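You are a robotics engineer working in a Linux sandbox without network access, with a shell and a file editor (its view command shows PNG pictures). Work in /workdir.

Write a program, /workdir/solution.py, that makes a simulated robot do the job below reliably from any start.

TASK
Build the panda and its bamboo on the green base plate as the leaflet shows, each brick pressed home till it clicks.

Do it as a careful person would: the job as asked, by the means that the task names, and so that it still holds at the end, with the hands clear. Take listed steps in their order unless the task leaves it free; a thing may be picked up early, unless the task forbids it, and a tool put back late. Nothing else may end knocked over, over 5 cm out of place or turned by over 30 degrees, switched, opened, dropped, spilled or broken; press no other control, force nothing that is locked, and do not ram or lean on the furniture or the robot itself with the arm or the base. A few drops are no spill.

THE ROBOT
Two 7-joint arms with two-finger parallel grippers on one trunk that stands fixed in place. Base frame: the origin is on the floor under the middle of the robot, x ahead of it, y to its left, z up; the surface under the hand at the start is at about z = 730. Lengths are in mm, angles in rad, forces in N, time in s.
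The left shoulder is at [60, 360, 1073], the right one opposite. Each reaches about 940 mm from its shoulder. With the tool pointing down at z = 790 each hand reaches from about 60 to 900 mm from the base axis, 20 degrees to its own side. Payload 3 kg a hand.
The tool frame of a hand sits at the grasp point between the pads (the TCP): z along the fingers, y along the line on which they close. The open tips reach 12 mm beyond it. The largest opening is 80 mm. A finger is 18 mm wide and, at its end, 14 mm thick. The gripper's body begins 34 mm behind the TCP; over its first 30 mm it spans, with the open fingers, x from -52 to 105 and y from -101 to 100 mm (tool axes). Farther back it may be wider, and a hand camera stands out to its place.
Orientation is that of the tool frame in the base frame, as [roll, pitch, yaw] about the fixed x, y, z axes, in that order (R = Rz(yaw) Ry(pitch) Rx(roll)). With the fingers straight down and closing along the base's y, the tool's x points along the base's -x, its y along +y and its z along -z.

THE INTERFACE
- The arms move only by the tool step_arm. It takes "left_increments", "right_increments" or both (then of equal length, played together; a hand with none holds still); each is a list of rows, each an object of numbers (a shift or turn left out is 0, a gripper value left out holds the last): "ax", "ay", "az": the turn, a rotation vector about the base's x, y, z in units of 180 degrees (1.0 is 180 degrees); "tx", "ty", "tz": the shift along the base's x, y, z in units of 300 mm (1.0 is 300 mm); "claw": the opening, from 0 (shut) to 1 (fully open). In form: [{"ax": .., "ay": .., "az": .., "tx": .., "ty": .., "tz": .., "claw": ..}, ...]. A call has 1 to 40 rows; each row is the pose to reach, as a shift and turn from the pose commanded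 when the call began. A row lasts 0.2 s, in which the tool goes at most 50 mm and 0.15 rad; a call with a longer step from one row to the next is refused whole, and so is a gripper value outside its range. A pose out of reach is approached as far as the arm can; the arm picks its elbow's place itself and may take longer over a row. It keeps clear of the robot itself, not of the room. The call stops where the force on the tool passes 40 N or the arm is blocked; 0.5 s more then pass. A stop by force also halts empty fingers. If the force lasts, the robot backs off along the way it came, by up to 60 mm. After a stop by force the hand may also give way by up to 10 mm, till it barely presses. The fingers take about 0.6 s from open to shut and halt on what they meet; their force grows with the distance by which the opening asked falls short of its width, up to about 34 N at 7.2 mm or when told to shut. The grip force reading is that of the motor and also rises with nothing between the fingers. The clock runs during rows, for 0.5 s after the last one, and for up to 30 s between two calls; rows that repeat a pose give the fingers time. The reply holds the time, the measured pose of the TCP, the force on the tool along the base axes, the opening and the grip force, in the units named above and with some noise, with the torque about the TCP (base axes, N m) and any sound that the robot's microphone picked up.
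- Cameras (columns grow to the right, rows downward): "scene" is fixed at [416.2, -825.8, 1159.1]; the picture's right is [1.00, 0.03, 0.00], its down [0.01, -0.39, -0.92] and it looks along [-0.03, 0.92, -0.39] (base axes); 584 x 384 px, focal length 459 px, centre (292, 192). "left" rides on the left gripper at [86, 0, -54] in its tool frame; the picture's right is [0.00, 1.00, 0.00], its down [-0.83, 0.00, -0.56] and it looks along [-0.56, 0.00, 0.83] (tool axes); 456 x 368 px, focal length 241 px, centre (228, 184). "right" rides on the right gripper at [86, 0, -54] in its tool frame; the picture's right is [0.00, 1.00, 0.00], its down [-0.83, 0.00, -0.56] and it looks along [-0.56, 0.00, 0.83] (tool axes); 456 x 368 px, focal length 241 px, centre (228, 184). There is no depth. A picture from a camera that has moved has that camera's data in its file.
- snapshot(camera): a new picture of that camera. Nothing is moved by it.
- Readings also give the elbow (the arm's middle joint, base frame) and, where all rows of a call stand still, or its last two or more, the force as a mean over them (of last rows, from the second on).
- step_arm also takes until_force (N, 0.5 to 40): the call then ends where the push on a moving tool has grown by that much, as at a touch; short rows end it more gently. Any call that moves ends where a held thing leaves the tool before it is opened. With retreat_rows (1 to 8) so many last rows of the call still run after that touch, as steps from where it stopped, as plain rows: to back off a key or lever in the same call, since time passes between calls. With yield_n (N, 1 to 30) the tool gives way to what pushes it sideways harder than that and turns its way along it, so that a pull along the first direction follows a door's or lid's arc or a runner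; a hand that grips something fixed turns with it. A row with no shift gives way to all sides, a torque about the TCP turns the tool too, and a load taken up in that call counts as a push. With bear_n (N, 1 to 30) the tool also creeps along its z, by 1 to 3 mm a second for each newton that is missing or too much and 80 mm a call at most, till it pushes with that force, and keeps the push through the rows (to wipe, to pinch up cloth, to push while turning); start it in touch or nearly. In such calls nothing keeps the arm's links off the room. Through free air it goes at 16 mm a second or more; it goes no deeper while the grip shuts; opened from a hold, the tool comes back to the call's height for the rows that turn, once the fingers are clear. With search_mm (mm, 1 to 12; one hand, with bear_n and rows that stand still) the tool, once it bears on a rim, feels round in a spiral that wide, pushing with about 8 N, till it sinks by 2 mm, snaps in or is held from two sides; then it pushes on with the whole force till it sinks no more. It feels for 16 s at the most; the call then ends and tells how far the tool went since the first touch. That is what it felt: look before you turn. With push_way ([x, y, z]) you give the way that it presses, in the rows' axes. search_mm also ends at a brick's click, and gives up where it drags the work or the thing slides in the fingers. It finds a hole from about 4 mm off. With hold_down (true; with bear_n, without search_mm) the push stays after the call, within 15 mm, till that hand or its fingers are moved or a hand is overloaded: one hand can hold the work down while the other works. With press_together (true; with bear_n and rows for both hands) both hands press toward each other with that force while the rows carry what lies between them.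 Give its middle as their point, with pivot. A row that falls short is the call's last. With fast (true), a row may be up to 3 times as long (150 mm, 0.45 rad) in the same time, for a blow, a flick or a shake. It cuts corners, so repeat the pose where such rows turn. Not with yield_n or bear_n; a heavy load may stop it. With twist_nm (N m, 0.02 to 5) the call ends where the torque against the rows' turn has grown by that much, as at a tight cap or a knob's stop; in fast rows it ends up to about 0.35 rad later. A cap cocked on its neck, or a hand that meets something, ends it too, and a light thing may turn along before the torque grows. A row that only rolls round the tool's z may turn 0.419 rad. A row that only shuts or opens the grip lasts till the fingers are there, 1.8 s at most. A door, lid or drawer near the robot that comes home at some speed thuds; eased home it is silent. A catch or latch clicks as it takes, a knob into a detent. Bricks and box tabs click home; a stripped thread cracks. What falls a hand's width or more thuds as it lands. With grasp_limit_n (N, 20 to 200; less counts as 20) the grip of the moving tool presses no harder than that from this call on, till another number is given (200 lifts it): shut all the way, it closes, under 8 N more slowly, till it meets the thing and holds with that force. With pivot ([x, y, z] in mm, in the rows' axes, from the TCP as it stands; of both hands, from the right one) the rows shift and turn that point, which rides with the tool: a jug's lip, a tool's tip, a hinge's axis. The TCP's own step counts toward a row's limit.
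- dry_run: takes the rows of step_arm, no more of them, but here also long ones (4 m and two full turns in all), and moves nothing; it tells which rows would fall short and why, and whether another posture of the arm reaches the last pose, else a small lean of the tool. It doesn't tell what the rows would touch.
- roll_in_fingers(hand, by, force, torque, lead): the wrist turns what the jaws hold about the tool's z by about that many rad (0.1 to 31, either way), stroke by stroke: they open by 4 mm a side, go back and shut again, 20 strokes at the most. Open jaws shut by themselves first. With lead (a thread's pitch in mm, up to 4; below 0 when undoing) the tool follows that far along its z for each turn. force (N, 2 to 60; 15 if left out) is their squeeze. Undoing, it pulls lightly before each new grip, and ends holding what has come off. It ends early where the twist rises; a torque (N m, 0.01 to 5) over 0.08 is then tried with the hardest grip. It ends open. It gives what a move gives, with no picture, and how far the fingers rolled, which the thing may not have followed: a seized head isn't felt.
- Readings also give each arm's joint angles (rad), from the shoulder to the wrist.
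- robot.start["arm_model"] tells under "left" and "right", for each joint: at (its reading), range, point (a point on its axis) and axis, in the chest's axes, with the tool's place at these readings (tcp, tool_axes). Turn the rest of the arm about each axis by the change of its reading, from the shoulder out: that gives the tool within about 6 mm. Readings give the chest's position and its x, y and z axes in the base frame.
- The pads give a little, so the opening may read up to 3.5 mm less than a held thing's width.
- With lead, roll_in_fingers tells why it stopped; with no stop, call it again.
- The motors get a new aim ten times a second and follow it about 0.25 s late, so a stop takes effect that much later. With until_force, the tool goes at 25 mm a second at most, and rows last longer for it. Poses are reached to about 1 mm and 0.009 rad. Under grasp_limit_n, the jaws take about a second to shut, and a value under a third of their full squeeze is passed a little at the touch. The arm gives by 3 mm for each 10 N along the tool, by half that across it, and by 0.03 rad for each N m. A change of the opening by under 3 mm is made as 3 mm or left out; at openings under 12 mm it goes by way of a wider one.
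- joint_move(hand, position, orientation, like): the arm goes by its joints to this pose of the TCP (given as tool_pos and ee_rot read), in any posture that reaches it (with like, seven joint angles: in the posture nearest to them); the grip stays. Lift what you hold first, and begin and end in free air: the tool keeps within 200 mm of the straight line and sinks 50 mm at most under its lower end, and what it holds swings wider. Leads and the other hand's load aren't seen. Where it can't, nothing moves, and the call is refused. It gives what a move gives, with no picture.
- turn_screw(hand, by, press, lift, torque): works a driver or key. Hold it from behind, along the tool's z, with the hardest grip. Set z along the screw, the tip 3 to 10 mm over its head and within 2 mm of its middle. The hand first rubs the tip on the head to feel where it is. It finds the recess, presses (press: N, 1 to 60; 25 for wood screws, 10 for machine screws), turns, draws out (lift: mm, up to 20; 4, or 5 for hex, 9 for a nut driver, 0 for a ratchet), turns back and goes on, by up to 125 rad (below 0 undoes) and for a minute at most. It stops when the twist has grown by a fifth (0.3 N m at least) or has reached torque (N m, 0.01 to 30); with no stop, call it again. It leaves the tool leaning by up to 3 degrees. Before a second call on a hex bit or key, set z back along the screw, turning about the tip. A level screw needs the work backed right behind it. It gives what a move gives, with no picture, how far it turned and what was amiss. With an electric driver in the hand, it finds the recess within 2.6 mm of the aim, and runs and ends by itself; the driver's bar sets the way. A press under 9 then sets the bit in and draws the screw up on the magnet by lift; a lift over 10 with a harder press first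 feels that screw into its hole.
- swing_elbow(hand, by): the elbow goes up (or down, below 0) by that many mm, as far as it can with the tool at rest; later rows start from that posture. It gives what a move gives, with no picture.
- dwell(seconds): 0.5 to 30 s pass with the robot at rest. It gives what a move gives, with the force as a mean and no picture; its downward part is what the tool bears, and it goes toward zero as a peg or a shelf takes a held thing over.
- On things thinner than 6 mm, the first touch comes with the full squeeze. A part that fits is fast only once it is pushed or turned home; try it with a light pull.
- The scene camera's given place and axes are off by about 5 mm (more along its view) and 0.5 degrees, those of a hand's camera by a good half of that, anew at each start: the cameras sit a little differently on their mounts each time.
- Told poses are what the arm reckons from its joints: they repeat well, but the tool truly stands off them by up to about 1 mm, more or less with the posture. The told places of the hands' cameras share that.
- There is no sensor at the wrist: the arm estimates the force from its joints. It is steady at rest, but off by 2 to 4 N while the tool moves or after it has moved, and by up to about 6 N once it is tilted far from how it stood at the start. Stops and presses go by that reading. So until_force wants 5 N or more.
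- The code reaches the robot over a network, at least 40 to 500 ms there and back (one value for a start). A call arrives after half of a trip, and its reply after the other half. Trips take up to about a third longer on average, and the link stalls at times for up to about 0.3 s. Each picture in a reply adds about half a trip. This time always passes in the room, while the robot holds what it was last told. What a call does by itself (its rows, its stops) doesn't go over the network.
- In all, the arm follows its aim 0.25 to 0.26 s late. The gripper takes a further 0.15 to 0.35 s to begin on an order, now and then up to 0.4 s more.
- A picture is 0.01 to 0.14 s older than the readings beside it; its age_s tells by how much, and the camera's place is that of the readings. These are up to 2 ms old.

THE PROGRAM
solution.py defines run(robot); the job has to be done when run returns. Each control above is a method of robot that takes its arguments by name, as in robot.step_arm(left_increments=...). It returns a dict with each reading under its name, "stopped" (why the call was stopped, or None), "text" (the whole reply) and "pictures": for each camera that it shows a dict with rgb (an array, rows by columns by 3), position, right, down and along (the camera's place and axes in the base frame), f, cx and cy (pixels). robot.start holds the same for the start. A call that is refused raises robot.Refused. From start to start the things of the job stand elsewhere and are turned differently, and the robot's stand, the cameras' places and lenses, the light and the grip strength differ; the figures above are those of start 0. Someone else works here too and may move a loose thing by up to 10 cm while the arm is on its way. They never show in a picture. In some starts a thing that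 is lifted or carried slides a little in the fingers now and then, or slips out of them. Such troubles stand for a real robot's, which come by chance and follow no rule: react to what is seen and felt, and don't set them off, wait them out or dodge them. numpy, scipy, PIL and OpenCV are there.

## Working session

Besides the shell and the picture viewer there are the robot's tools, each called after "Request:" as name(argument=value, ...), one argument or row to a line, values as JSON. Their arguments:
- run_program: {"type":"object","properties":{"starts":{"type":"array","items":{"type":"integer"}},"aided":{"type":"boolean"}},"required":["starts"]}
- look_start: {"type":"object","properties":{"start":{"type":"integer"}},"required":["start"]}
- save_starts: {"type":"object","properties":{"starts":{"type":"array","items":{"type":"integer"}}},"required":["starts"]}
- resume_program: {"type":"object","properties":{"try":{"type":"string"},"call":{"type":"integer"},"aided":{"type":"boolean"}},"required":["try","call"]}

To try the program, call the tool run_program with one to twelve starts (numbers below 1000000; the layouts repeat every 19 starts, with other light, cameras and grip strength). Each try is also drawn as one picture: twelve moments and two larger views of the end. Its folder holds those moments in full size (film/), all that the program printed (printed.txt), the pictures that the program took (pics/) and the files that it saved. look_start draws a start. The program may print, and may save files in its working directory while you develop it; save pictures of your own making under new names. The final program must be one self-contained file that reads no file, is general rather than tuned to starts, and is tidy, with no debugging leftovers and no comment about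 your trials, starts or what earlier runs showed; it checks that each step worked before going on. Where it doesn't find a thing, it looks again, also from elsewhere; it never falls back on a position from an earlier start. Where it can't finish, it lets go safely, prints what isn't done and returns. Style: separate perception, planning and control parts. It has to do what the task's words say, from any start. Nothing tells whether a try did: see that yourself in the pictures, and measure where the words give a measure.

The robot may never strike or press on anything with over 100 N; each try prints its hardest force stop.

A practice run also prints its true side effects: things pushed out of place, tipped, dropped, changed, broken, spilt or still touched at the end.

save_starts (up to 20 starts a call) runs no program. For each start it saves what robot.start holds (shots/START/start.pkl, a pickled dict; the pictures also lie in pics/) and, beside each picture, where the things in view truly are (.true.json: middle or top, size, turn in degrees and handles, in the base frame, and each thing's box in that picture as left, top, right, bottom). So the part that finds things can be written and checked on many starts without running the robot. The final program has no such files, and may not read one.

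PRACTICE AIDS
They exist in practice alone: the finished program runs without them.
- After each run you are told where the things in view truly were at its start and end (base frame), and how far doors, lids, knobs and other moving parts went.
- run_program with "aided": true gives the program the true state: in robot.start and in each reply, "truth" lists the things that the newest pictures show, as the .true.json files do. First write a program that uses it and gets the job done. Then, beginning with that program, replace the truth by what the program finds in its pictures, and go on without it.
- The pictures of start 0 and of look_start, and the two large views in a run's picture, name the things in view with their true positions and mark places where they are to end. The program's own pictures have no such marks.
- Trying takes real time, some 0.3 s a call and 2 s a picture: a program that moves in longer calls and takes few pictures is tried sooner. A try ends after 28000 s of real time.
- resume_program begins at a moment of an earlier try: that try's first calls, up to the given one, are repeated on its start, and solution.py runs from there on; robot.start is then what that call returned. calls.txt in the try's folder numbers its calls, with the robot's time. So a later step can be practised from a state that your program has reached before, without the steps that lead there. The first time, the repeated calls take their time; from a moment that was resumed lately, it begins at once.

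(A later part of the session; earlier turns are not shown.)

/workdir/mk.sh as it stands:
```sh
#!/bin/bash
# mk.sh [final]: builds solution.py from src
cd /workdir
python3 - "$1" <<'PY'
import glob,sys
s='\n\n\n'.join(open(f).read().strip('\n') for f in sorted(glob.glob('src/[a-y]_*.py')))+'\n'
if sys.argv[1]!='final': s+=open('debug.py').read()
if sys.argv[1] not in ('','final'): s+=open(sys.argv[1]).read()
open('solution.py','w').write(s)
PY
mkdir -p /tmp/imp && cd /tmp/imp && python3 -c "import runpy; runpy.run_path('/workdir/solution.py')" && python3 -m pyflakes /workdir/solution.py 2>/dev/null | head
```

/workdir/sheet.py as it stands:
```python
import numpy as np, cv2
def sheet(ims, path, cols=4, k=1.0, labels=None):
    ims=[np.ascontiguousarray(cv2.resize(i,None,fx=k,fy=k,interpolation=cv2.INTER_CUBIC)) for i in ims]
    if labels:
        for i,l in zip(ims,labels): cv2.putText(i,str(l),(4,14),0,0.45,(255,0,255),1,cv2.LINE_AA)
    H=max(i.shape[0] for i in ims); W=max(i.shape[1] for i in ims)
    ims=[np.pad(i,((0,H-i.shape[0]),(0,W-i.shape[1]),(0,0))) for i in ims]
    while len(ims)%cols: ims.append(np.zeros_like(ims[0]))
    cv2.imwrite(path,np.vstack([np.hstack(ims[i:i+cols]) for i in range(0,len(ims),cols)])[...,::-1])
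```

```bash
cd /workdir; cat src/h_path.py src/i_grips.py src/m_arm.py
```

```text
# ======================================================================================
# Planning: the hand's shape, the room round it, and paths
# ======================================================================================

FULL_OPENING = 80.0
TIP_REACH = 12.0            # of the fingertips beyond the TCP
FINGER_WIDTH = 18.0
FINGER_THICKNESS = 14.0
WRIST_DISTANCE = 210.0      # from the TCP back to the wrist's joints
POINTING_DOWN = np.diag([-1.0, 1.0, -1.0])
ROW_SHIFT, ROW_TURN = 46.0, 0.142


def box_surface(low, high, spacing):
    axes = [np.linspace(a, b, int(np.ceil((b - a) / spacing)) + 1) for a, b in zip(low, high)]
    grid = np.stack(np.meshgrid(*axes), -1).reshape(-1, 3)
    return grid[((grid == low) | (grid == high)).any(1)]


HAND_BODY = np.concatenate([
    box_surface((-32, -101, -107), (32, 101, -34), 12),     # the gripper
    box_surface((-54, -45, -93), (-32, 45, -52), 12),       # its connector box
    box_surface((32, -24, -110), (110, 24, -36), 12),       # the camera on its bracket
    box_surface((-50, -50, -300), (50, 50, -107), 20),      # the wrist
])


@lru_cache(maxsize=None)
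def finger_points(narrow, wide):
    """The space that the fingers sweep between two openings, in the tool frame."""
    finger = np.r_[box_surface((-FINGER_WIDTH / 2, narrow / 2, -9), (FINGER_WIDTH / 2, wide / 2 + FINGER_THICKNESS, TIP_REACH), 4),
                   box_surface((-10, narrow / 2 + 4, -34), (10, wide / 2 + 26, -12), 8)]
    return np.r_[finger, finger * (1, -1, 1)]


def finger_hulls(opening):
    """Corners of the pads and of the shanks above them, in the tool frame."""
    hulls = []
    for side in (np.array([1, 1, 1]), np.array([1, -1, 1])):
        inner = opening / 2
        hulls.append(side * box_corners((-9, inner, -9), (9, inner + FINGER_THICKNESS, TIP_REACH)))
        hulls.append(side * np.r_[box_corners((-9, inner + 6, -9), (9, inner + 16, -6)),
                                  box_corners((-11, inner, -45), (11, inner + 28, -32))])
    return hulls


def hand_rotation(yaw, lean=0.0, roll=0.0):
    """Fingers down, the camera behind them as seen along yaw; a lean tips the wrist away from the camera's side."""
    return turn((0, 0, yaw)) @ turn((0, lean, 0)) @ turn((roll, 0, 0)) @ POINTING_DOWN


class Room:
    """What a hand has to stay above: the table with its things, the loose bricks and the build."""

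    def __init__(self, scene, without=None):
        self.table = scene.table
        self.boxes = []
        for block in build_blocks(scene.seats):
            placed, half = scene.plate @ pose((block.x, block.y, 0)), np.array([block.columns, block.rows]) * PITCH / 2
            top = scene.level + block.z + block.height
            self.boxes += [(placed, half - PLAY, top), (placed, half - PITCH / 2 + STUD_RADIUS, top + STUD_HEIGHT)]
        for brick in scene.loose:
            if brick is not without:
                corners = apply(brick.pose, loose_model(brick.kind).corners())
                placed = flat_pose(*corners.mean(0), yaw_of(brick.pose))
                half = np.abs(apply(inverse(placed), corners)[:, :2]).max(0)
                self.boxes.append((placed, half + 3, corners[:, 2].max() + 1))

    def headroom(self, points, margin):
        """By how much the lowest of the points clears all that comes within the margin of it sideways."""
        floor = np.maximum(self.table.ground(points, margin + 1.5), self.table.tops(points, margin + 4))
        middle = points[:, :2].mean(0)
        radius = np.linalg.norm(points[:, :2] - middle, axis=1).max() + 2 * margin
        for placed, half, top in self.boxes:
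            if np.linalg.norm(placed[:2, 3] - middle) < radius + np.linalg.norm(half):
                over = (np.abs((points[:, :2] - placed[:2, 3]) @ placed[:2, :2]) < half + margin).all(1)
                floor[over] = np.maximum(floor[over], top)
        return float((points[:, 2] - floor).min())

    def admits(self, tool, narrow, wide):
        """Whether the hand can come straight down to this pose and work its fingers there."""
        return (self.headroom(apply(tool, finger_points(narrow, wide)), 0.8) > 0.3
                and self.headroom(apply(tool, HAND_BODY), 4) > 4)


def unwound(arm, tool):
    """A pose as position, tilt and yaw; the yaw is counted as the wrist has to turn, round its middle position."""
    _, _, z, w = Rotation.from_matrix(tool[:3, :3] @ POINTING_DOWN).as_quat()
    middle = easy_yaw(arm, tool[:3, 3])
    yaw = middle + wrapped(2 * np.arctan2(z, w) - middle)
    return np.r_[tool[:3, 3], turn_vector(turn((0, 0, -yaw)) @ tool[:3, :3] @ POINTING_DOWN), yaw]


def wound(state):
    return pose(state[:3], turn((0, 0, state[6])) @ turn(state[3:6]) @ POINTING_DOWN)


def easy_yaw(arm, position):
    x, y = position[:2] - arm.shoulder[:2]
    return np.arctan2(y, x) - arm.sign * np.pi / 4


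def strain(arm, tool):
    """A rough cost of a pose for the arm: 0 where it is at ease, infinite where it can't be reached."""
    wrist = apply(tool, (0, 0, -WRIST_DISTANCE)) - arm.shoulder
    near, far = np.linalg.norm(wrist[:2]), np.linalg.norm(wrist)
    twist = abs(unwound(arm, tool)[6] - easy_yaw(arm, tool[:3, 3]))
    if near < 235 or far > 880 or twist > 2.95:
        return np.inf
    return max(0, 290 - near) / 25 + max(0, far - 790) / 25 + max(0, twist - 2.2) * 3


def efforts(states):
    """How many rows each stretch between the states takes."""
    change = np.diff(states, axis=0)
    return np.maximum(np.linalg.norm(change[:, :3], axis=1) / ROW_SHIFT,
                      (np.linalg.norm(change[:, 3:6], axis=1) + np.abs(change[:, 6])) / ROW_TURN)


def rows_along(states):
    """Poses for the rows along a line of states, with a gentle start and end."""
    done = np.r_[0, np.cumsum(efforts(states) + 1e-9)]
    count = int(np.ceil(done[-1]))
    shares = np.arange(1, count + 1) / count if count < 2 else np.r_[np.arange(0.5, count) / count, 1]
    return [wound(state) for state in np.stack([np.interp(shares * done[-1], done, column) for column in states.T], 1)]


def plan_route(arm, room, start, goal, load):
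    """Rows that go up from start, across low over all that is in the way, and down to goal."""
    ends = np.array([unwound(arm, start), unwound(arm, goal)])
    states = np.linspace(*ends, int(efforts(ends)[0] * 2.5) + 2)
    outward = states[:, :2] - arm.shoulder[:2]
    radii = np.linalg.norm(outward, axis=1)
    least = np.linspace(*np.minimum(radii[[0, -1]], 330), len(states))
    states[:, :2] += outward * np.maximum(least / radii - 1, 0)[:, None]
    if room is None:
        needed = np.full(len(states), ends[:, 2].max())
    else:
        shape = np.r_[HAND_BODY, load]
        needed = np.array([state[2] + 9 - room.headroom(apply(wound(state), shape), 12) for state in states])
    way = np.r_[0, np.cumsum(np.linalg.norm(np.diff(states[:, :2], axis=0), axis=1) + 100 * np.abs(np.diff(states[:, 6])))]
    apart = np.abs(way[:, None] - way)
    floor = (needed - np.maximum(apart - 35, 0)).max(1)
    states[:, 2] = np.maximum.reduce([floor, np.full(len(states), ends[:, 2].min()),
                                      ends[0, 2] - apart[0], ends[1, 2] - apart[-1]])
    legs = [np.array([ends[0], states[0]]), states, np.array([states[-1], ends[1]])]
    return [row for leg in legs if efforts(leg).sum() > 0.01 for row in rows_along(leg)] or [goal]
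# ======================================================================================
# Planning: grips
# ======================================================================================

PICK_GAP = 5.5              # between each open finger and the brick to be picked
RELEASE_GAP = 4.0

# tool: the hand's pose in the brick's frame; width: of the brick between the fingers.
Grip = namedtuple("Grip", "tool width cost")
# A brick is taken with the hand at pick, its fingers open this far.
Move = namedtuple("Move", "arm brick pick width opening")


def tip_height(kind):
    """Of the fingertips over a held brick's underside: clear of the studs round a brick, low on a thin plate."""
    return 7.5 if kind.height == BRICK_HEIGHT else 0.9


def make_grip(kind, quarter, lean=0.0, offset=0.0, roll=0.0, skew=0.0):
    """A grip with the camera on one of the brick's four sides, or None where the brick is too wide that way."""
    length, width = 2 * half_size(kind)[::-1 if quarter % 2 else 1]
    if width + 2 * PICK_GAP > FULL_OPENING or abs(offset) > length / 2 - 4:
        return None
    yaw = quarter * np.pi / 2
    rotation = hand_rotation(yaw + skew, lean, roll)
    pad_depth = (kind.height - tip_height(kind)) / 2
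    height = tip_height(kind) + pad_depth * np.cos(lean) + FINGER_WIDTH / 2 * abs(np.sin(lean))
    pad = np.array([offset * np.cos(yaw), offset * np.sin(yaw), height])
    cost = 3 * abs(lean) + 6 * abs(roll) + 4 * abs(skew) + abs(offset) / 10 + width / 100
    return Grip(pose(pad - rotation[:, 2] * (TIP_REACH - pad_depth), rotation), width, cost)


def seat_grips(scene, seat):
    """The grips with which a brick can be pressed onto its seat. The camera should see much of the build."""
    room, target = Room(scene), scene.plate @ seat_pose(seat)
    leans = (0, -12, -16, 15) if seat.kind.height == BRICK_HEIGHT else (0,)
    grips = []
    for quarter, lean, offset in product(range(4), np.radians(leans), (0, 3, -3)):
        grip = make_grip(seat.kind, quarter, lean, offset)
        if grip and room.admits(target @ grip.tool, grip.width, grip.width + 2 * RELEASE_GAP):
            camera_side = (seat_pose(seat) @ grip.tool)[:2, 0]
            grips.append(grip._replace(cost=grip.cost + max(0, camera_side @ seat_pose(seat)[:2, 3]) / 200))
    return grips


def turned_alike(kind):
    """The turns after which a brick of this kind looks the same."""
    return [flat_pose(0, 0, 0, yaw) for yaw in np.arange(0, 2 * np.pi - 0.1, symmetry(kind))]


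def travel_cost(arm, first, last):
    return efforts(np.array([unwound(arm, first), unwound(arm, last)]))[0] / 40


def direct_moves(scene, seat, brick, arms):
    """Ways to take a brick so that the same hand can seat it, the best first, each with the hand's pose at the seat."""
    if is_aslant(brick.pose):
        return
    options = []
    target = scene.plate @ seat_pose(seat)
    for grip, arm, alike in product(seat_grips(scene, seat), arms, turned_alike(seat.kind)):
        pick, place = brick.pose @ alike @ grip.tool, target @ grip.tool
        cost = grip.cost + strain(arm, pick) + strain(arm, place)
        if cost < np.inf:
            cost += travel_cost(arm, arm.tool, pick) + travel_cost(arm, pick, place)
            options.append((cost, Move(arm, brick, pick, grip.width, grip.width + 2 * PICK_GAP), place))
    room = Room(scene, without=brick)
    for _, move, place in sorted(options, key=lambda option: option[0]):
        if room.admits(move.pick, move.width, move.opening):
            yield move, place


def loose_moves(scene, brick, arms):
    """Ways to take a brick at all, the best first: also leaning, off its middle or askew."""
    kind, options = brick.kind, []
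    thin = kind.height < BRICK_HEIGHT
    upright = flat_pose(*brick.pose[:3, 3], yaw_of(brick.pose))
    tilt = difference(brick.pose, upright)
    frames = [(1 - share, nudged(upright, share * tilt)) for share in ((1, 0.6, 0.2) if is_aslant(brick.pose) else (1,))]
    leans = np.radians((0, 12, -12, 24) if thin else (0, 12, -12, 24, 34))
    offsets = (0, 6, -6) if kind.length == 2 else (0, 12, -12)
    twists = np.radians([(0, 0), (10, 0), (-10, 0), (0, 20), (0, -20)])
    for quarter, lean, offset, (roll, skew) in product(range(4), leans, offsets, twists):
        grip = make_grip(kind, quarter, lean, offset, roll, skew)
        if grip is None:
            continue
        opening = grip.width + 2 * PICK_GAP + round(FINGER_WIDTH * abs(np.sin(skew)) + 12 * abs(np.sin(roll)))
        for (misfit, frame), arm in product(frames, arms):
            pick = frame @ grip.tool
            cost = grip.cost + 0.5 * misfit + strain(arm, pick)
            if cost < np.inf and opening <= FULL_OPENING:
                options.append((cost + travel_cost(arm, arm.tool, pick), Move(arm, brick, pick, grip.width, opening)))
    room, queue = Room(scene, without=brick), []
    for order, (cost, move) in enumerate(sorted(options, key=lambda option: option[0])):
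        while queue and queue[0][0] <= cost:
            yield heappop(queue)[2]
        lift = max(0, 0.9 - room.headroom(apply(move.pick, finger_points(move.width, move.opening)), 0.8))
        move = move._replace(pick=raised(move.pick, lift))
        bite = pad_bite(move)
        if bite > (2.0 if thin else 6.0) and room.admits(move.pick, move.width, move.opening):
            heappush(queue, (cost + max(0, (5 if thin else 10) - bite) * 0.5, order, move))
    while queue:
        yield heappop(queue)[2]


def pad_bite(move):
    """How far the higher of the two fingertips reaches down the brick's side."""
    tips = apply(inverse(move.brick.pose) @ move.pick, [(0, side * move.width / 2, TIP_REACH) for side in (1, -1)])
    return move.brick.kind.height - tips[:, 2].max()


def resting_spots(scene, seat, kind, arm, held, arms):
    """Free places on the mat where this hand can put the brick down for a better grip, the best first."""
    table, room, options = scene.table, Room(scene), []
    here = arm.tool @ held
    size = np.linalg.norm(half_size(kind))
    body = box_surface((*-half_size(kind), 0), (*half_size(kind), 0), 8)
    middle = np.mean([other.shoulder[:2] for other in arms], 0) + (390, 0)
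    for place in table.places[::6, ::6].reshape(-1, 2):
        if table.within_mat(place) > size + 20:
            options.append((np.linalg.norm(place - middle) + 0.6 * np.linalg.norm(place - here[:2, 3]), place))
    for spare in (32, 20):
        for _, place in sorted(options, key=lambda option: option[0]):
            if room.headroom(apply(flat_pose(*place, scene.level, yaw_of(here)), body * (0, 0, 0)), size + spare) < -1:
                continue
            for change in (0, 0.5, -0.5, 1.0, -1.0, 1.5, -1.5):
                spot = flat_pose(*place, scene.level, yaw_of(here) + change)
                tool = spot @ inverse(held)
                if strain(arm, tool) < 1 and room.headroom(apply(tool, HAND_BODY), 4) > 4:
                    laid = LooseBrick([Sighting(kind, spot, 1.0)])
                    if kind != seat.kind or next(direct_moves(scene, seat, laid, arms), None):
                        yield spot
                        break


def neighbour_side(scene, seat):
    """The way from the bricks that stand flush with the seat, in the base frame, and how high they rise over it."""
    block, away, rise = seat_block(seat), np.zeros(3), 0.0
    for other in map(seat_block, scene.seats):
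        apart = np.array([block.x - other.x, block.y - other.y])
        gaps = np.abs(apart) - np.array([block.columns + other.columns, block.rows + other.rows]) * PITCH / 2
        if other.z + other.height > block.z + 1 and gaps.max() < 1:
            away[:2] += np.sign(apart) * (gaps > -1)
            rise = max(rise, other.z + other.height + STUD_HEIGHT - block.z)
    return scene.plate[:3, :3] @ np.clip(away, -1, 1), rise


def squared_in_fingers(kind, held):
    """A brick's pose in the tool frame once the pads have centred it and turned its sides to them."""
    across = held[:3, np.abs(held[1, :2]).argmax()]
    swing = np.cross(across, (0, np.sign(across[1]), 0))
    middle = middle_of(kind, held)
    swing *= np.arcsin(np.linalg.norm(swing)) / max(np.linalg.norm(swing), 1e-9)
    return pose(middle * (1, 0, 1), turn(swing) @ held[:3, :3]) @ pose((0, 0, -kind.height / 2))
# ======================================================================================
# Control: one arm with its camera
# ======================================================================================

class Setback(Exception):
    """A step didn't work; the job can go on after a new look."""


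class Arm:
    """Moves one hand to absolute poses and takes its pictures."""

    def __init__(self, robot, side):
        self.robot, self.side = robot, side
        self.sign = 1 if side == "left" else -1
        self.shoulder = np.array(robot.start["arm_model"][side]["point"][0]) + robot.start["chest position"]
        self.read(robot.start)
        self.aim = self.tool                # the pose commanded last
        told = robot.start["pictures"][side]
        axes = Rotation.from_matrix(np.stack([told["right"], told["down"], told["along"]], 1)).as_matrix()
        self.mount = inverse(self.tool) @ pose(told["position"], axes)
        self.tint = None                    # of the mat, in this camera
        self.kind = self.held = None        # the brick in the fingers, and its pose in the tool frame
        self.parked = False

    def read(self, reply):
        def reading(name):
            return np.array(reply[f"{self.side}_{name}"], float)
        self.tool = pose(reading("tool_pos"), Rotation.from_euler("xyz", reading("ee_rot")).as_matrix())
        self.force = reading("wrist_force")
        self.opening = float(reading("gripper_width"))
        self.stopped = bool(reply.get("stopped"))
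        self.clicked = "click" in str(reply.get("heard", ""))

    def rows(self, poses, opening=None):
        steps = [difference(target, self.aim) / ([300.0] * 3 + [np.pi] * 3) for target in poses]
        claw = {} if opening is None else {"claw": float(np.clip(opening / FULL_OPENING, 0, 1))}
        return {f"{self.side}_increments": [dict(zip(("tx", "ty", "tz", "ax", "ay", "az"), map(float, step)), **claw)
                                            for step in steps]}

    def play(self, poses, opening=None, **options):
        """One call through these poses. Tells whether it ran to its end."""
        self.read(self.robot.step_arm(**self.rows(poses, opening), **options))
        self.aim = self.tool if self.stopped else poses[-1]
        self.parked = False
        return not self.stopped

    def follow(self, path, opening=None):
        """Goes through the poses in free air."""
        while path:
            count = next((i for i, p in enumerate(path[:40]) if np.linalg.norm(difference(p, self.aim)[3:]) > 2.8), 40)
            if not self.play(path[:count], opening):
                raise Setback(f"the {self.side} hand was stopped on its way")
            path = path[count:]
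        miss = difference(self.tool, self.aim)
        if np.linalg.norm(miss[:3]) > 1.5 or np.linalg.norm(miss[3:]) > 0.015:
            self.aim = self.tool
        if np.linalg.norm(miss[:3]) > 5 or np.linalg.norm(miss[3:]) > 0.05:
            raise Setback(f"the {self.side} hand fell short of its aim")

    def line_to(self, *targets):
        states = np.array([unwound(self, tool) for tool in (self.aim, *targets)])
        return [row for index in range(len(targets)) for row in rows_along(states[index:index + 2])]

    def route_to(self, goal, room):
        load = finger_points(0, FULL_OPENING)
        if self.kind:
            load = np.r_[load, apply(self.held, box_surface((*-half_size(self.kind), 0), (*half_size(self.kind), 0), 12))]
        return plan_route(self, room, self.aim, goal, load)

    def reaches(self, *goals):
        """Whether the arm can go to these poses in turn, each time coming from above."""
        path, last = [], self.aim
        for goal in goals:
            ends = np.array([unwound(self, last), unwound(self, raised(goal, 50))])
            states = np.linspace(*ends, int(abs(ends[1, 6] - ends[0, 6]) / 0.8) + 3)[1:]
            outward = states[:-1, :2] - self.shoulder[:2]
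            states[:-1, :2] += outward * np.maximum(330 / np.linalg.norm(outward, axis=1, keepdims=True) - 1, 0)
            path += [*map(wound, states), goal]
            last = goal
        try:
            return "fall short" not in self.robot.dry_run(**self.rows(path))["text"]
        except self.robot.Refused:
            return False

    def feel_down(self, target, step, force, opening=None):
        """Goes to the pose in steps of so many mm. Tells whether it met something on the way."""
        change = difference(target, self.aim)
        count = int(max(np.linalg.norm(change[:3]) / step, np.linalg.norm(change[3:]) / 0.05)) + 1
        return not self.play([nudged(self.aim, change * i / count) for i in range(1, count + 1)], opening, until_force=force)

    def trim_to(self, target):
        """A small move, measured from where the hand is rather than from where it was told to be."""
        self.aim = self.tool
        self.play(self.line_to(target))

    def set_fingers(self, opening):
        self.play([self.aim], opening)

    def look(self):
        view = View(self.robot.snapshot(camera=self.side)["pictures"][self.side], self.tool, self.mount)
        for hull in finger_hulls(self.opening):
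            view.hidden |= view.outline(apply(self.tool, hull), grow=3)
        return view

    def camera_over(self, point, distance, yaw, lean=0.0):
        """The hand's pose in which its camera looks at the point from that far."""
        rotation = hand_rotation(yaw, lean)
        return pose(point - rotation @ apply(self.mount, (0, 0, distance)), rotation)
```

```bash
cd /workdir; cat src/n_builder.py debug.py dev.py
```

```text
# ======================================================================================
# Control: the job
# ======================================================================================

SURVEY_HEIGHT = 1030.0
SURVEY_LEAN = np.radians(20)
LOOK_HEIGHT = 45.0          # of the hand over its grip, for the close look
PRESS_FORCES = (16, 22, 28)


class Builder:
    def __init__(self, robot):
        self.arms = [Arm(robot, "right"), Arm(robot, "left")]
        self.scene = Scene()

    # ---- Moving about ------------------------------------------------------------------

    def room(self):
        return Room(self.scene) if self.scene.table and self.scene.plate is not None else None

    def go(self, arm, goal, opening=None):
        self.make_way_for(arm)
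        arm.follow(arm.route_to(goal, self.room()), opening)

    def park(self, arm):
        if not arm.parked:
            arm.follow(arm.route_to(pose((380, arm.sign * 500, SURVEY_HEIGHT), hand_rotation(0)), self.room()))
            arm.parked = True

    def make_way_for(self, arm):
        for other in self.arms:
            if other is not arm:
                self.park(other)

    def can_reach(self, arm, *goals):
        self.make_way_for(arm)
        return arm.reaches(*goals)

    # ---- Getting to know the scene -----------------------------------------------------

    def survey(self, arm, shift=0.0):
        """Views of this arm's half of the table."""
        views = []
        for x, y in ((390, 400), (660, 400), (660, 130), (390, 130)):
            self.go(arm, pose((x + shift, arm.sign * (y + shift), SURVEY_HEIGHT), hand_rotation(0, SURVEY_LEAN)), FULL_OPENING)
            views.append(arm.look())
        arm.tint = arm.tint or mat_tint(views)
        return [(view, colour_maps(view, arm.tint)) for view in views]

    def explore(self):
        scene = self.scene
        for shift in (0, -50, 50):
            looks = {arm: self.survey(arm, shift) for arm in self.arms}
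            every = [look for own in looks.values() for look in own]
            if scene.find_plate(every):
                break
        else:
            raise Setback("the base plate isn't to be seen")
        scene.table = TableMap(every, scene.level)
        for arm in reversed(self.arms):
            self.calibrate(arm)
            for view, _ in looks[arm]:
                view.camera = view.tool @ arm.mount
        scene.table = TableMap(every, scene.level)
        scene.take_stock(every)
        scene.table = TableMap(every, scene.level)
        self.choose_front()

    def calibrate(self, arm):
        """Finds how the camera sits on the hand, from views of the base plate and a touch of its studs."""
        scene, model, shots = self.scene, edge_model(build_blocks(())), []
        easy = easy_yaw(arm, scene.plate[:3, 3]) + arm.sign * 0.4
        for turn_, lean, aside in ((-1.1, 0, 45), (0, 0.3, -45), (1.1, 0, 0), (0.4, -0.2, 45), (-0.5, 0, -45), (0, 0, 0)):
            yaw = easy + arm.sign * turn_
            tool = arm.camera_over(scene.plate[:3, 3] + turn((0, 0, yaw))[:, 1] * aside, 185, yaw, lean)
            if len(shots) < 3 and self.room().admits(raised(tool, -25), 0, FULL_OPENING) and self.can_reach(arm, tool):
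                self.go(arm, tool)
                view = arm.look()
                fit = fit_pose(model, [view], slide_to_match(view, model, scene.plate, 20)[1], [8, 8, 8, 0.03, 0.03, 0.03])
                fit = fit_pose(model, [view], fit.pose, [8, 8, 8, 0.03, 0.03, 0.03])
                if fit.support > 0.5:
                    shots.append((view, fit))
                    scene.set_plate(fit.pose)
        if len(shots) < 2:
            raise Setback("the base plate isn't where it was seen")
        studs = PLATE_HEIGHT + STUD_HEIGHT + TIP_REACH
        touches = [pose(scene.plate[:3, 3] + (0, 0, studs), hand_rotation(yaw)) for yaw in unwound(arm, arm.tool)[6] + np.array([0, -0.8, 0.8, -1.6, 1.6])]
        touch = next(tool for tool in touches if self.room().headroom(apply(tool, HAND_BODY), 4) > 4 and self.can_reach(arm, tool))
        self.go(arm, raised(touch, 15), 30)
        if not arm.feel_down(raised(touch, -15), 2, 5):
            raise Setback("the base plate wasn't felt")
        scene.level = arm.tool[2, 3] - studs
        arm.follow(arm.line_to(raised(arm.aim, 40)))
        arm.mount, plate = solve_mount(shots, arm.mount, scene.level)
        scene.set_plate(plate)

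    def choose_front(self):
        """The plate has two long sides; its front is the one that leaves the hands more at ease."""
        scene = self.scene

        def cost(plate):
            trial, total = copy(scene), 0.0
            trial.plate, trial.loose = plate, []
            for index, seat in enumerate(LEAFLET):
                trial.seats = LEAFLET[:index]
                grips = seat_grips(trial, seat)
                costs = [min([8.0] + [grip.cost + strain(arm, plate @ seat_pose(seat) @ grip.tool) for grip in grips])
                         for arm in self.arms]
                total += 5 * min(costs) + min(max(costs), 2)
            return total
        scene.plate = min((scene.plate @ alike for alike in turned_alike(BASE_PLATE)), key=cost)

    def look_round(self, point):
        """Takes stock again near a point, from above."""
        scene, looks = self.scene, []
        arm = min(self.arms, key=lambda arm: np.linalg.norm(arm.shoulder[:2] - point[:2]) + 150 * arm.parked)
        for yaw in easy_yaw(arm, point) + arm.sign * np.array([0.8, -0.4, 2.0, 0.2, -1.2]):
            tool = arm.camera_over(np.r_[point[:2], scene.level], 330, yaw, SURVEY_LEAN)
            if len(looks) < 2 and self.room().admits(raised(tool, -20), 0, FULL_OPENING) and self.can_reach(arm, tool):
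                self.go(arm, tool, FULL_OPENING)
                view = arm.look()
                looks.append((view, colour_maps(view, arm.tint)))
        scene.take_stock(looks)

    # ---- Taking a brick ----------------------------------------------------------------

    def choose_move(self, seat, bricks):
        """The best way to take one of the bricks, and whether it can go straight to its seat."""
        for brick in bricks:
            for move, place in islice(direct_moves(self.scene, seat, brick, self.arms), 6):
                if self.can_reach(move.arm, move.pick, place):
                    return move, True
        for brick in bricks:
            for move in islice(loose_moves(self.scene, brick, self.arms), 30):
                if self.can_reach(move.arm, move.pick):
                    return move, False
        raise Setback(f"no hand gets at the {seat.kind.name}")

    def candidates(self, kind):
        """The loose bricks of a kind, the nearest first; else the one that most looks like it."""
        scene = self.scene
        bricks = [brick for brick in scene.loose if brick.kind == kind]
        if bricks:
            return sorted(bricks, key=lambda brick: np.linalg.norm(brick.pose[:2, 3] - scene.plate[:2, 3]))
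        return sorted((brick for brick in scene.loose if kind in brick.sightings),
                      key=lambda brick: brick.quality - brick.sightings[kind].quality)[:1]

    def approach(self, seat):
        """Brings a hand over a brick for the seat, and makes sure of that brick's kind and pose."""
        scene = self.scene
        for _ in range(8):
            bricks = self.candidates(seat.kind)
            if not bricks:
                scene.take_stock([look for arm in self.arms for look in self.survey(arm)])
                bricks = self.candidates(seat.kind)
            if not bricks:
                raise Setback(f"no {seat.kind.name} is to be seen")
            if bricks[0].kind == seat.kind:
                move, direct = self.choose_move(seat, bricks)
            else:
                move, direct = self.choose_move(seat._replace(kind=bricks[0].kind), bricks)
            arm, old = move.arm, move.brick
            self.go(arm, raised(move.pick, LOOK_HEIGHT), move.opening)
            sighting = identify_loose(arm.look(), scene.table, old)
            scene.loose.remove(old)
            if sighting.quality < 0.45:
                self.look_round(old.pose[:3, 3])
                continue
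            brick = LooseBrick([sighting])
            scene.loose.append(brick)
            change = difference(brick.pose, old.pose)
            if brick.kind == old.kind == seat.kind and np.abs(change[:3]).max() < 12 and np.abs(change[3:]).max() < 0.25:
                moves = (m for m, _ in direct_moves(scene, seat, brick, [arm])) if direct else loose_moves(scene, brick, [arm])
                for new in islice(moves, 12):
                    if np.linalg.norm(difference(new.pick, move.pick)[3:]) < 0.4:
                        return new, direct
        raise Setback(f"no {seat.kind.name} could be made out")

    def pick(self, move):
        arm, scene = move.arm, self.scene
        arm.follow(arm.line_to(raised(move.pick, 26)), move.opening)
        touched = arm.feel_down(move.pick, 5, 7)
        if touched and arm.tool[2, 3] > move.pick[2, 3] + 2:
            raise Setback("a finger met something on its way down")
        arm.set_fingers(0)
        if abs(arm.opening - (move.width - 1)) > 2.5:
            raise Setback("the fingers missed the brick")
        scene.loose.remove(move.brick)
        arm.kind, arm.held = move.brick.kind, squared_in_fingers(move.brick.kind, inverse(arm.tool) @ move.brick.pose)

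    def check_held(self, arm):
        """Looks at the brick in the fingers. Gives the view."""
        view = arm.look()
        fit = locate_held(view, arm.kind, arm.held)
        if arm.opening < PITCH - 4:
            arm.kind = arm.held = None
            raise Setback("the brick slipped out of the fingers")
        arm.held = inverse(arm.tool) @ fit.pose
        return view

    def put_down(self, arm, seat):
        """Lays the held brick on a free part of the mat."""
        scene = self.scene
        arm.follow(arm.line_to(raised(arm.aim, 35)))
        self.check_held(arm)
        spots = islice(resting_spots(scene, seat, arm.kind, arm, arm.held, self.arms), 20)
        spot = next((spot for spot in spots if self.can_reach(arm, spot @ inverse(arm.held))), None)
        if spot is None:
            raise Setback("there is no room to put the brick down")
        self.go(arm, raised(spot @ inverse(arm.held), 30))
        self.check_held(arm)
        arm.feel_down(raised(spot @ inverse(arm.held), -4), 3, 5)
        laid = arm.tool @ arm.held
        scene.loose.append(LooseBrick([Sighting(arm.kind, flat_pose(*laid[:2, 3], scene.level, yaw_of(laid)), 1.0)]))
        self.release(arm)

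    def release(self, arm):
        arm.aim = arm.tool
        arm.set_fingers(min(arm.opening + 2 * RELEASE_GAP + 1, FULL_OPENING))
        arm.kind = arm.held = None
        arm.follow(arm.line_to(raised(arm.aim, 25)))

    # ---- Seating a brick ---------------------------------------------------------------

    def seat_target(self, arm, seat):
        """The seat's pose, turned the way in which the held brick suits it best."""
        scene, room = self.scene, Room(self.scene)
        width = round(arm.opening + 0.8)
        options = []
        for alike in turned_alike(seat.kind):
            target = scene.plate @ seat_pose(seat) @ alike
            tool = target @ inverse(arm.held)
            if room.admits(tool, width, width + 2 * RELEASE_GAP):
                camera_side = (inverse(scene.plate) @ tool)[:2, 0]
                options.append((strain(arm, tool) + travel_cost(arm, arm.tool, tool)
                                + max(0, camera_side @ seat_pose(seat)[:2, 3]) / 200, seat_pose(seat) @ alike))
        return [local for cost, local in sorted(options, key=lambda option: option[0]) if cost < np.inf]

    def sight_seat(self, arm):
        """Measures the held brick and the build in one picture. Gives the build's pose as this hand has to take it."""
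        scene = self.scene
        view = self.check_held(arm)
        hidden = view.hidden | view.outline(apply(arm.tool @ arm.held, loose_model(arm.kind).corners()), grow=3)
        fit = locate_build(view, scene.seats, scene.plate, hidden)
        if fit is None:
            raise Setback("the base plate isn't where it was")
        scene.set_plate(fit.pose)
        return fit.pose

    def press_home(self, arm, seat):
        """Tells whether the held brick clicked onto its seat."""
        scene = self.scene
        local = next((local for local in self.seat_target(arm, seat)
                      if self.can_reach(arm, scene.plate @ local @ inverse(arm.held))), None)
        if local is None:
            return False
        away, rise = neighbour_side(scene, seat)
        plate = scene.plate

        def over(height, aside=0.0):
            return pose(away * aside + (0, 0, height)) @ plate @ local @ inverse(arm.held)

        hover = max(22, rise + 8)
        self.go(arm, over(hover, 1.2))
        for attempt in range(4):
            plate = self.sight_seat(arm)
            if not any(np.allclose(local, other) for other in self.seat_target(arm, seat)):
                return False
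            arm.aim = arm.tool
            arm.follow(arm.line_to(over(hover - 3, 1.2)))
            if arm.feel_down(over(9.5, 1.2), 5, 7):
                raise Setback("the brick met something over its seat")
            for height in (7.5, 6.0):
                arm.trim_to(over(height))
            for force in PRESS_FORCES:
                arm.aim = arm.tool
                arm.feel_down(over(-force / 2.5), 1.5, force)
                clicked = arm.clicked
                depth = (inverse(plate @ local) @ arm.tool @ arm.held)[2, 3]
                if clicked:
                    arm.play([arm.tool])
                    return True
                if depth > 3.9:
                    break
            arm.follow(arm.line_to(arm.tool, raised(arm.tool, hover - depth)))
        return False

    def fit_brick(self, seat):
        for _ in range(8):
            arm = None
            try:
                move, direct = self.approach(seat)
                arm = move.arm
                self.pick(move)
                if direct and self.press_home(arm, seat):
                    self.scene.seats += (seat,)
                    self.release(arm)
                    return
                self.put_down(arm, seat)
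            except Setback as setback:
                print(f"step {seat.step}: {setback}")
                self.recover(arm, seat)
        raise Setback(f"the {seat.kind.name} of step {seat.step} couldn't be fitted")

    def recover(self, arm, seat):
        if arm is None:
            return
        arm.aim = arm.tool
        if arm.kind and arm.opening > PITCH - 4:
            self.put_down(arm, seat)
        else:
            arm.kind = arm.held = None
            arm.set_fingers(min(max(arm.opening, 30) + 10, FULL_OPENING))
            arm.follow(arm.line_to(raised(arm.aim, 40)))
            self.look_round(arm.tool[:3, 3])

    def build(self):
        self.explore()
        for seat in LEAFLET:
            self.fit_brick(seat)
        for arm in self.arms:
            self.park(arm)


def run(robot):
    Builder(robot).build()


# ---------------- development logging (not part of the final program) ----------------
import pickle, sys, time, zlib
np.set_printoptions(precision=2, suppress=True, linewidth=200)
_K = np.array([1, 1, 1, 1e3, 1e3, 1e3])
_S = dict(t=0, views=[], b=None, calls=0, ctx=None)
_LOG = open('log.txt', 'w')
def log(*a):
    print('%6.1f' % _S['t'], *a, file=_LOG); _LOG.flush()
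def _wrap(owner, name, after):
    f = owner[name] if isinstance(owner, dict) else getattr(owner, name)
    def g(*a, **k):
        r = f(*a, **k); after(r, *a, **k); return r
    owner.__setitem__(name, g) if isinstance(owner, dict) else setattr(owner, name, g)
def _read(r, arm, reply):
    _S['t'] = reply['time']
    if reply.get('heard'): log('   HEARD', reply['heard'])
    if reply.get('stopped') and 'as much as was asked' not in reply['stopped']: log('   STOP', reply['stopped'][:200])
_wrap(Arm, 'read', _read)
def _look(v, arm):
    sc = _S['b'].scene
    v.n = len(_S['views']); _S['views'].append(v.n)
    with open('views.pkl', 'ab') as f:
        pickle.dump(dict(n=v.n, png=cv2.imencode('.png', v.rgb)[1], f=v.focal, cx=v.centre[0] + .5, cy=v.centre[1] + .5, tool=v.tool, mount=arm.mount, opening=arm.opening, side=arm.side,
            by=sys._getframe(2).f_code.co_name, kind=arm.kind and arm.kind.name, held=arm.held, plate=sc.plate, seats=len(sc.seats), level=sc.level, tint=arm.tint, t=_S['t']), f)
_wrap(Arm, 'look', _look)
_wrap(Arm, 'reaches', lambda r, arm, *g: r or log('   unreachable', arm.side, [(x[:3, 3], round(np.degrees(unwound(arm, x)[6] - easy_yaw(arm, x[:3, 3]))), round(180 - np.degrees(tilt_of(x))), round(strain(arm, x), 1)) for x in g]))
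def _feel(r, arm, target, step, force, opening=None):
    log('   feel', force, 'touch' if r else 'free', 'left', (arm.tool - target)[:3, 3], 'F', arm.force, 'w', arm.opening, *_rel(arm))
def _rel(arm):
    if arm.kind and _S['ctx'] is not None:
        d = inverse(_S['fit'] @ seat_pose(_S['ctx'])) @ arm.tool @ arm.held
        if np.abs(d[:3, 3]).max() < 50:
            R = _S['fit'] @ seat_pose(_S['ctx']); R = flat_pose(0, 0, 0, yaw_of(arm.tool))[:3, :3].T @ R[:3, :3]
            return 'rel', R @ d[:3, 3], np.r_[(R @ d[:3, 2])[:2], wrapped(yaw_of(d), np.pi / 2)] * 1e3
    return ()
_wrap(Arm, 'feel_down', _feel)
_wrap(Arm, 'trim_to', lambda r, arm, t: log('   trim', *_rel(arm)))
_wrap(Arm, 'set_fingers', lambda r, arm, o: log('   fingers', o, arm.opening))
G = globals()
_wrap(G, 'identify_loose', lambda s, v, t, b: log(' #%d identify' % v.n, b.kind.name, '->', s.kind.name if s.kind != b.kind else '', '%.2f' % s.quality, s.pose[:3, 3], difference(s.pose, b.pose) * _K))
_wrap(G, 'locate_held', lambda f, v, k, h: log(' #%d held' % v.n, '%.2f' % f.support, difference(inverse(v.tool) @ f.pose, h) * _K))
def _build(f, v, seats, plate, *a, **k):
    if f: _S['fit'] = f.pose
    log(' #%d build' % v.n, f and '%.2f' % f.support, f and difference(f.pose, plate) * _K)
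_wrap(G, 'locate_build', _build)
_wrap(G, 'solve_mount', lambda r, shots, m, l: log('mount', [round(f.support, 2) for _, f in shots], difference(inverse(m) @ r[0], np.eye(4)) * _K, r[1][:3, 3], np.degrees(yaw_of(r[1]))))
_wrap(Scene, 'take_stock', lambda r, sc, looks: log('stock', len(sc.loose), 'of', 19 - len(sc.seats), *['\n        %s %s q%.2f t%d' % (b.kind.name, b.pose[:3, 3].round(), b.quality, np.degrees(tilt_of(b.pose))) for b in sc.loose]))
_wrap(Builder, 'choose_move', lambda r, b, seat, bricks: log(' move', r[0].arm.side, r[0].brick.kind.name, 'direct' if r[1] else 'RELOCATE', r[0].pick[:3, 3], 'w', r[0].width, 'lean', round(180 - np.degrees(tilt_of(r[0].pick)))))
_wrap(Builder, 'explore', lambda r, b: pickle.dump(b.scene.table.__dict__ | {'places': None, '_widened': {}}, open('table.pkl', 'wb')))
_fit_brick = Builder.fit_brick
def _fb(self, seat):
    _S['ctx'] = seat; _S['fit'] = self.scene.plate; log('== seat', LEAFLET.index(seat), seat.kind.name, 'cpu %.0f' % time.process_time()); _fit_brick(self, seat)
Builder.fit_brick = _fb
_init = Setback.__init__
Setback.__init__ = lambda self, m: (log('SETBACK', m), _init(self, m))[1]
_binit = Builder.__init__
def _bi(self, robot): _S['b'] = self; _binit(self, robot)
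Builder.__init__ = _bi
import glob, pickle, time
exec(''.join(open(f).read() for f in sorted(glob.glob('/workdir/src/[a-y]_*.py'))))
from sheet import sheet
np.set_printoptions(precision=2,suppress=True,linewidth=170)
def told_camera(p):
    M=np.stack([p['right'],p['down'],p['along']],1); U,_,V=np.linalg.svd(M)
    return pose(p['position'],U@V)
def draw(view, items, k=4, crop=None, pad=12):
    im=cv2.resize(view.rgb,None,fx=k,fy=k,interpolation=cv2.INTER_CUBIC)
    allp=[]
    for it in items:
        m,T=it[:2]; idx=m.seen(view,T,it[2] if len(it)>2 else None)
        px=view.project(apply(T,m.points[idx])); allp.append(px)
        for q,g in zip((px+0.5)*k-0.5,m.group[idx]):
            cv2.circle(im,(int(q[0]*16),int(q[1]*16)),16,[(255,0,0),(255,255,0),(255,0,255),(0,255,255)][g],-1,cv2.LINE_AA,4)
    if crop is True:
        a=np.concatenate(allp); lo=np.maximum(a.min(0)-pad,0).astype(int)*k; hi=(a.max(0)+pad).astype(int)*k
        return im[lo[1]:hi[1],lo[0]:hi[0]]
    if crop: return im[crop[1]*k:crop[3]*k,crop[0]*k:crop[2]*k]
    return im
def kind_of(name):
    n=name.replace('two','2').replace('-by-','x').replace('four','4').replace('six','6').replace('one','1').replace('building ','')
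    return next((k for k in globals().values() if isinstance(k,Kind) and k.name==n),ORANGE_2X2)
def truth_pose(t):
    k=kind_of(t['name']); return flat_pose(t['centre'][0],t['centre'][1],t['centre'][2]-(k.height+4.2)/2-0.3,np.radians(t['yaw']))
KINDS=[k for k in list(globals().values()) if isinstance(k,Kind)]
def make_view(p,mount=None,grow=8):
    v=View(p,p['tool'],inverse(p['tool'])@told_camera(p) if mount is None else mount)
    for h in finger_hulls(p['opening']): v.hidden|=v.outline(apply(p['tool'],h),grow)
    return v
def paint(maps):
    C=dict(mat=(0,0,160),wood=(110,80,30),green=(0,255,0),orange=(255,140,0),white=(255,255,255),black=(255,0,255))
    return np.clip(sum(maps[k][...,None]*np.array(c) for k,c in C.items()),0,255).astype(np.uint8)
```

```bash
cd /workdir; ./mk.sh
```

```text
(no output)
```

Request:
run_program(
  starts=[0],
)

```text
start 0: the program crashed; ended at 1059 s after 593 calls; force stops 0; side effects: none; picture: runs/013_start0/film.png
truly, at the start (base frame, mm): green base plate middle [515.0, 54.0, 741.0], turned 80.0 degrees; white two-by-two brick middle [341.0, 533.0, 742.0], turned 34.0 degrees; black two-by-four brick middle [335.0, 52.0, 748.0], turned -112.0 degrees; black two-by-four brick middle [626.0, -9.0, 748.0], turned 160.0 degrees; white two-by-two building plate middle [651.0, 280.0, 739.0], turned 8.0 degrees; white two-by-two building plate middle [522.0, 477.0, 740.0], turned -57.0 degrees; white two-by-four brick middle [611.0, 463.0, 748.0], turned -60.0 degrees; black two-by-six brick middle [428.0, -160.0, 748.0], turned -89.0 degrees; white two-by-six brick middle [356.0, -230.0, 748.0], turned -91.0 degrees; white two-by-two brick middle [391.0, -334.0, 748.0], turned 122.0 degrees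; black one-by-two brick middle [492.0, 410.0, 748.0], turned 35.0 degrees; black one-by-two brick middle [412.0, 199.0, 748.0], turned 119.0 degrees; white one-by-two brick middle [378.0, -141.0, 748.0], turned 130.0 degrees; white one-by-two brick middle [300.0, 387.0, 748.0], turned 78.0 degrees; white two-by-six brick middle [613.0, -287.0, 748.0], turned 73.0 degrees; black two-by-two brick middle [288.0, -137.0, 748.0], turned 76.0 degrees
truly, at the end (base frame, mm): green base plate middle [525.0, -49.0, 741.0], turned 80.0 degrees; white two-by-two brick middle [341.0, 533.0, 742.0], turned 34.0 degrees; black two-by-four brick middle [335.0, 52.0, 748.0], turned -112.0 degrees; black two-by-four brick middle [515.0, -112.0, 755.0], turned 170.0 degrees; white two-by-two building plate middle [651.0, 280.0, 739.0], turned 8.0 degrees; white two-by-two building plate middle [522.0, 477.0, 740.0], turned -57.0 degrees; white two-by-four brick middle [611.0, 463.0, 748.0], turned -60.0 degrees; black two-by-six brick middle [428.0, -160.0, 748.0], turned -89.0 degrees; white two-by-six brick middle [356.0, -230.0, 748.0], turned -91.0 degrees; white two-by-two brick middle [504.0, -78.0, 754.0], turned 171.0 degrees; black one-by-two brick middle [492.0, 410.0, 748.0], turned 35.0 degrees; black one-by-two brick middle [412.0, 199.0, 748.0], turned 119.0 degrees; white one-by-two brick middle [378.0, -141.0, 748.0], turned 130.0 degrees; white two-by-six brick middle [613.0, -287.0, 748.0], turned 73.0 degrees; black two-by-two brick middle [288.0, -137.0, 748.0], turned 76.0 degrees; green two-by-two brick middle [639.0, -168.0, 748.0], turned 120.0 degrees
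step 3: the base plate isn't where it was
step 3: no black 2x4 brick could be made out
step 3: no black 2x4 brick could be made out
step 3: no black 2x4 brick could be made out
step 3: no black 2x4 brick could be made out
step 3: no black 2x4 brick could be made out
step 3: no black 2x4 brick could be made out
step 3: no black 2x4 brick could be made out
Traceback (most recent call last):
  File "solution.py", line 1602, in run
    Builder(robot).build()
    ~~~~~~~~~~~~~~~~~~~~^^
  File "solution.py", line 1596, in build
    self.fit_brick(seat)
    ~~~~~~~~~~~~~~^^^^^^
  File "solution.py", line 1656, in _fb
    _S['ctx'] = seat; _S['fit'] = self.scene.plate; log('== seat', LEAFLET.index(seat), seat.kind.name, 'cpu %.0f' % time.process_time()); _fit_brick(self, seat)
                                                                                                                                           ~~~~~~~~~~^^^^^^^^^^^^
  File "solution.py", line 1579, in fit_brick
    raise Setback(f"the {seat.kind.name} of step {seat.step} couldn't be fitted")
<run_path>.Setback: the black 2x4 brick of step 3 couldn't be fitted
```

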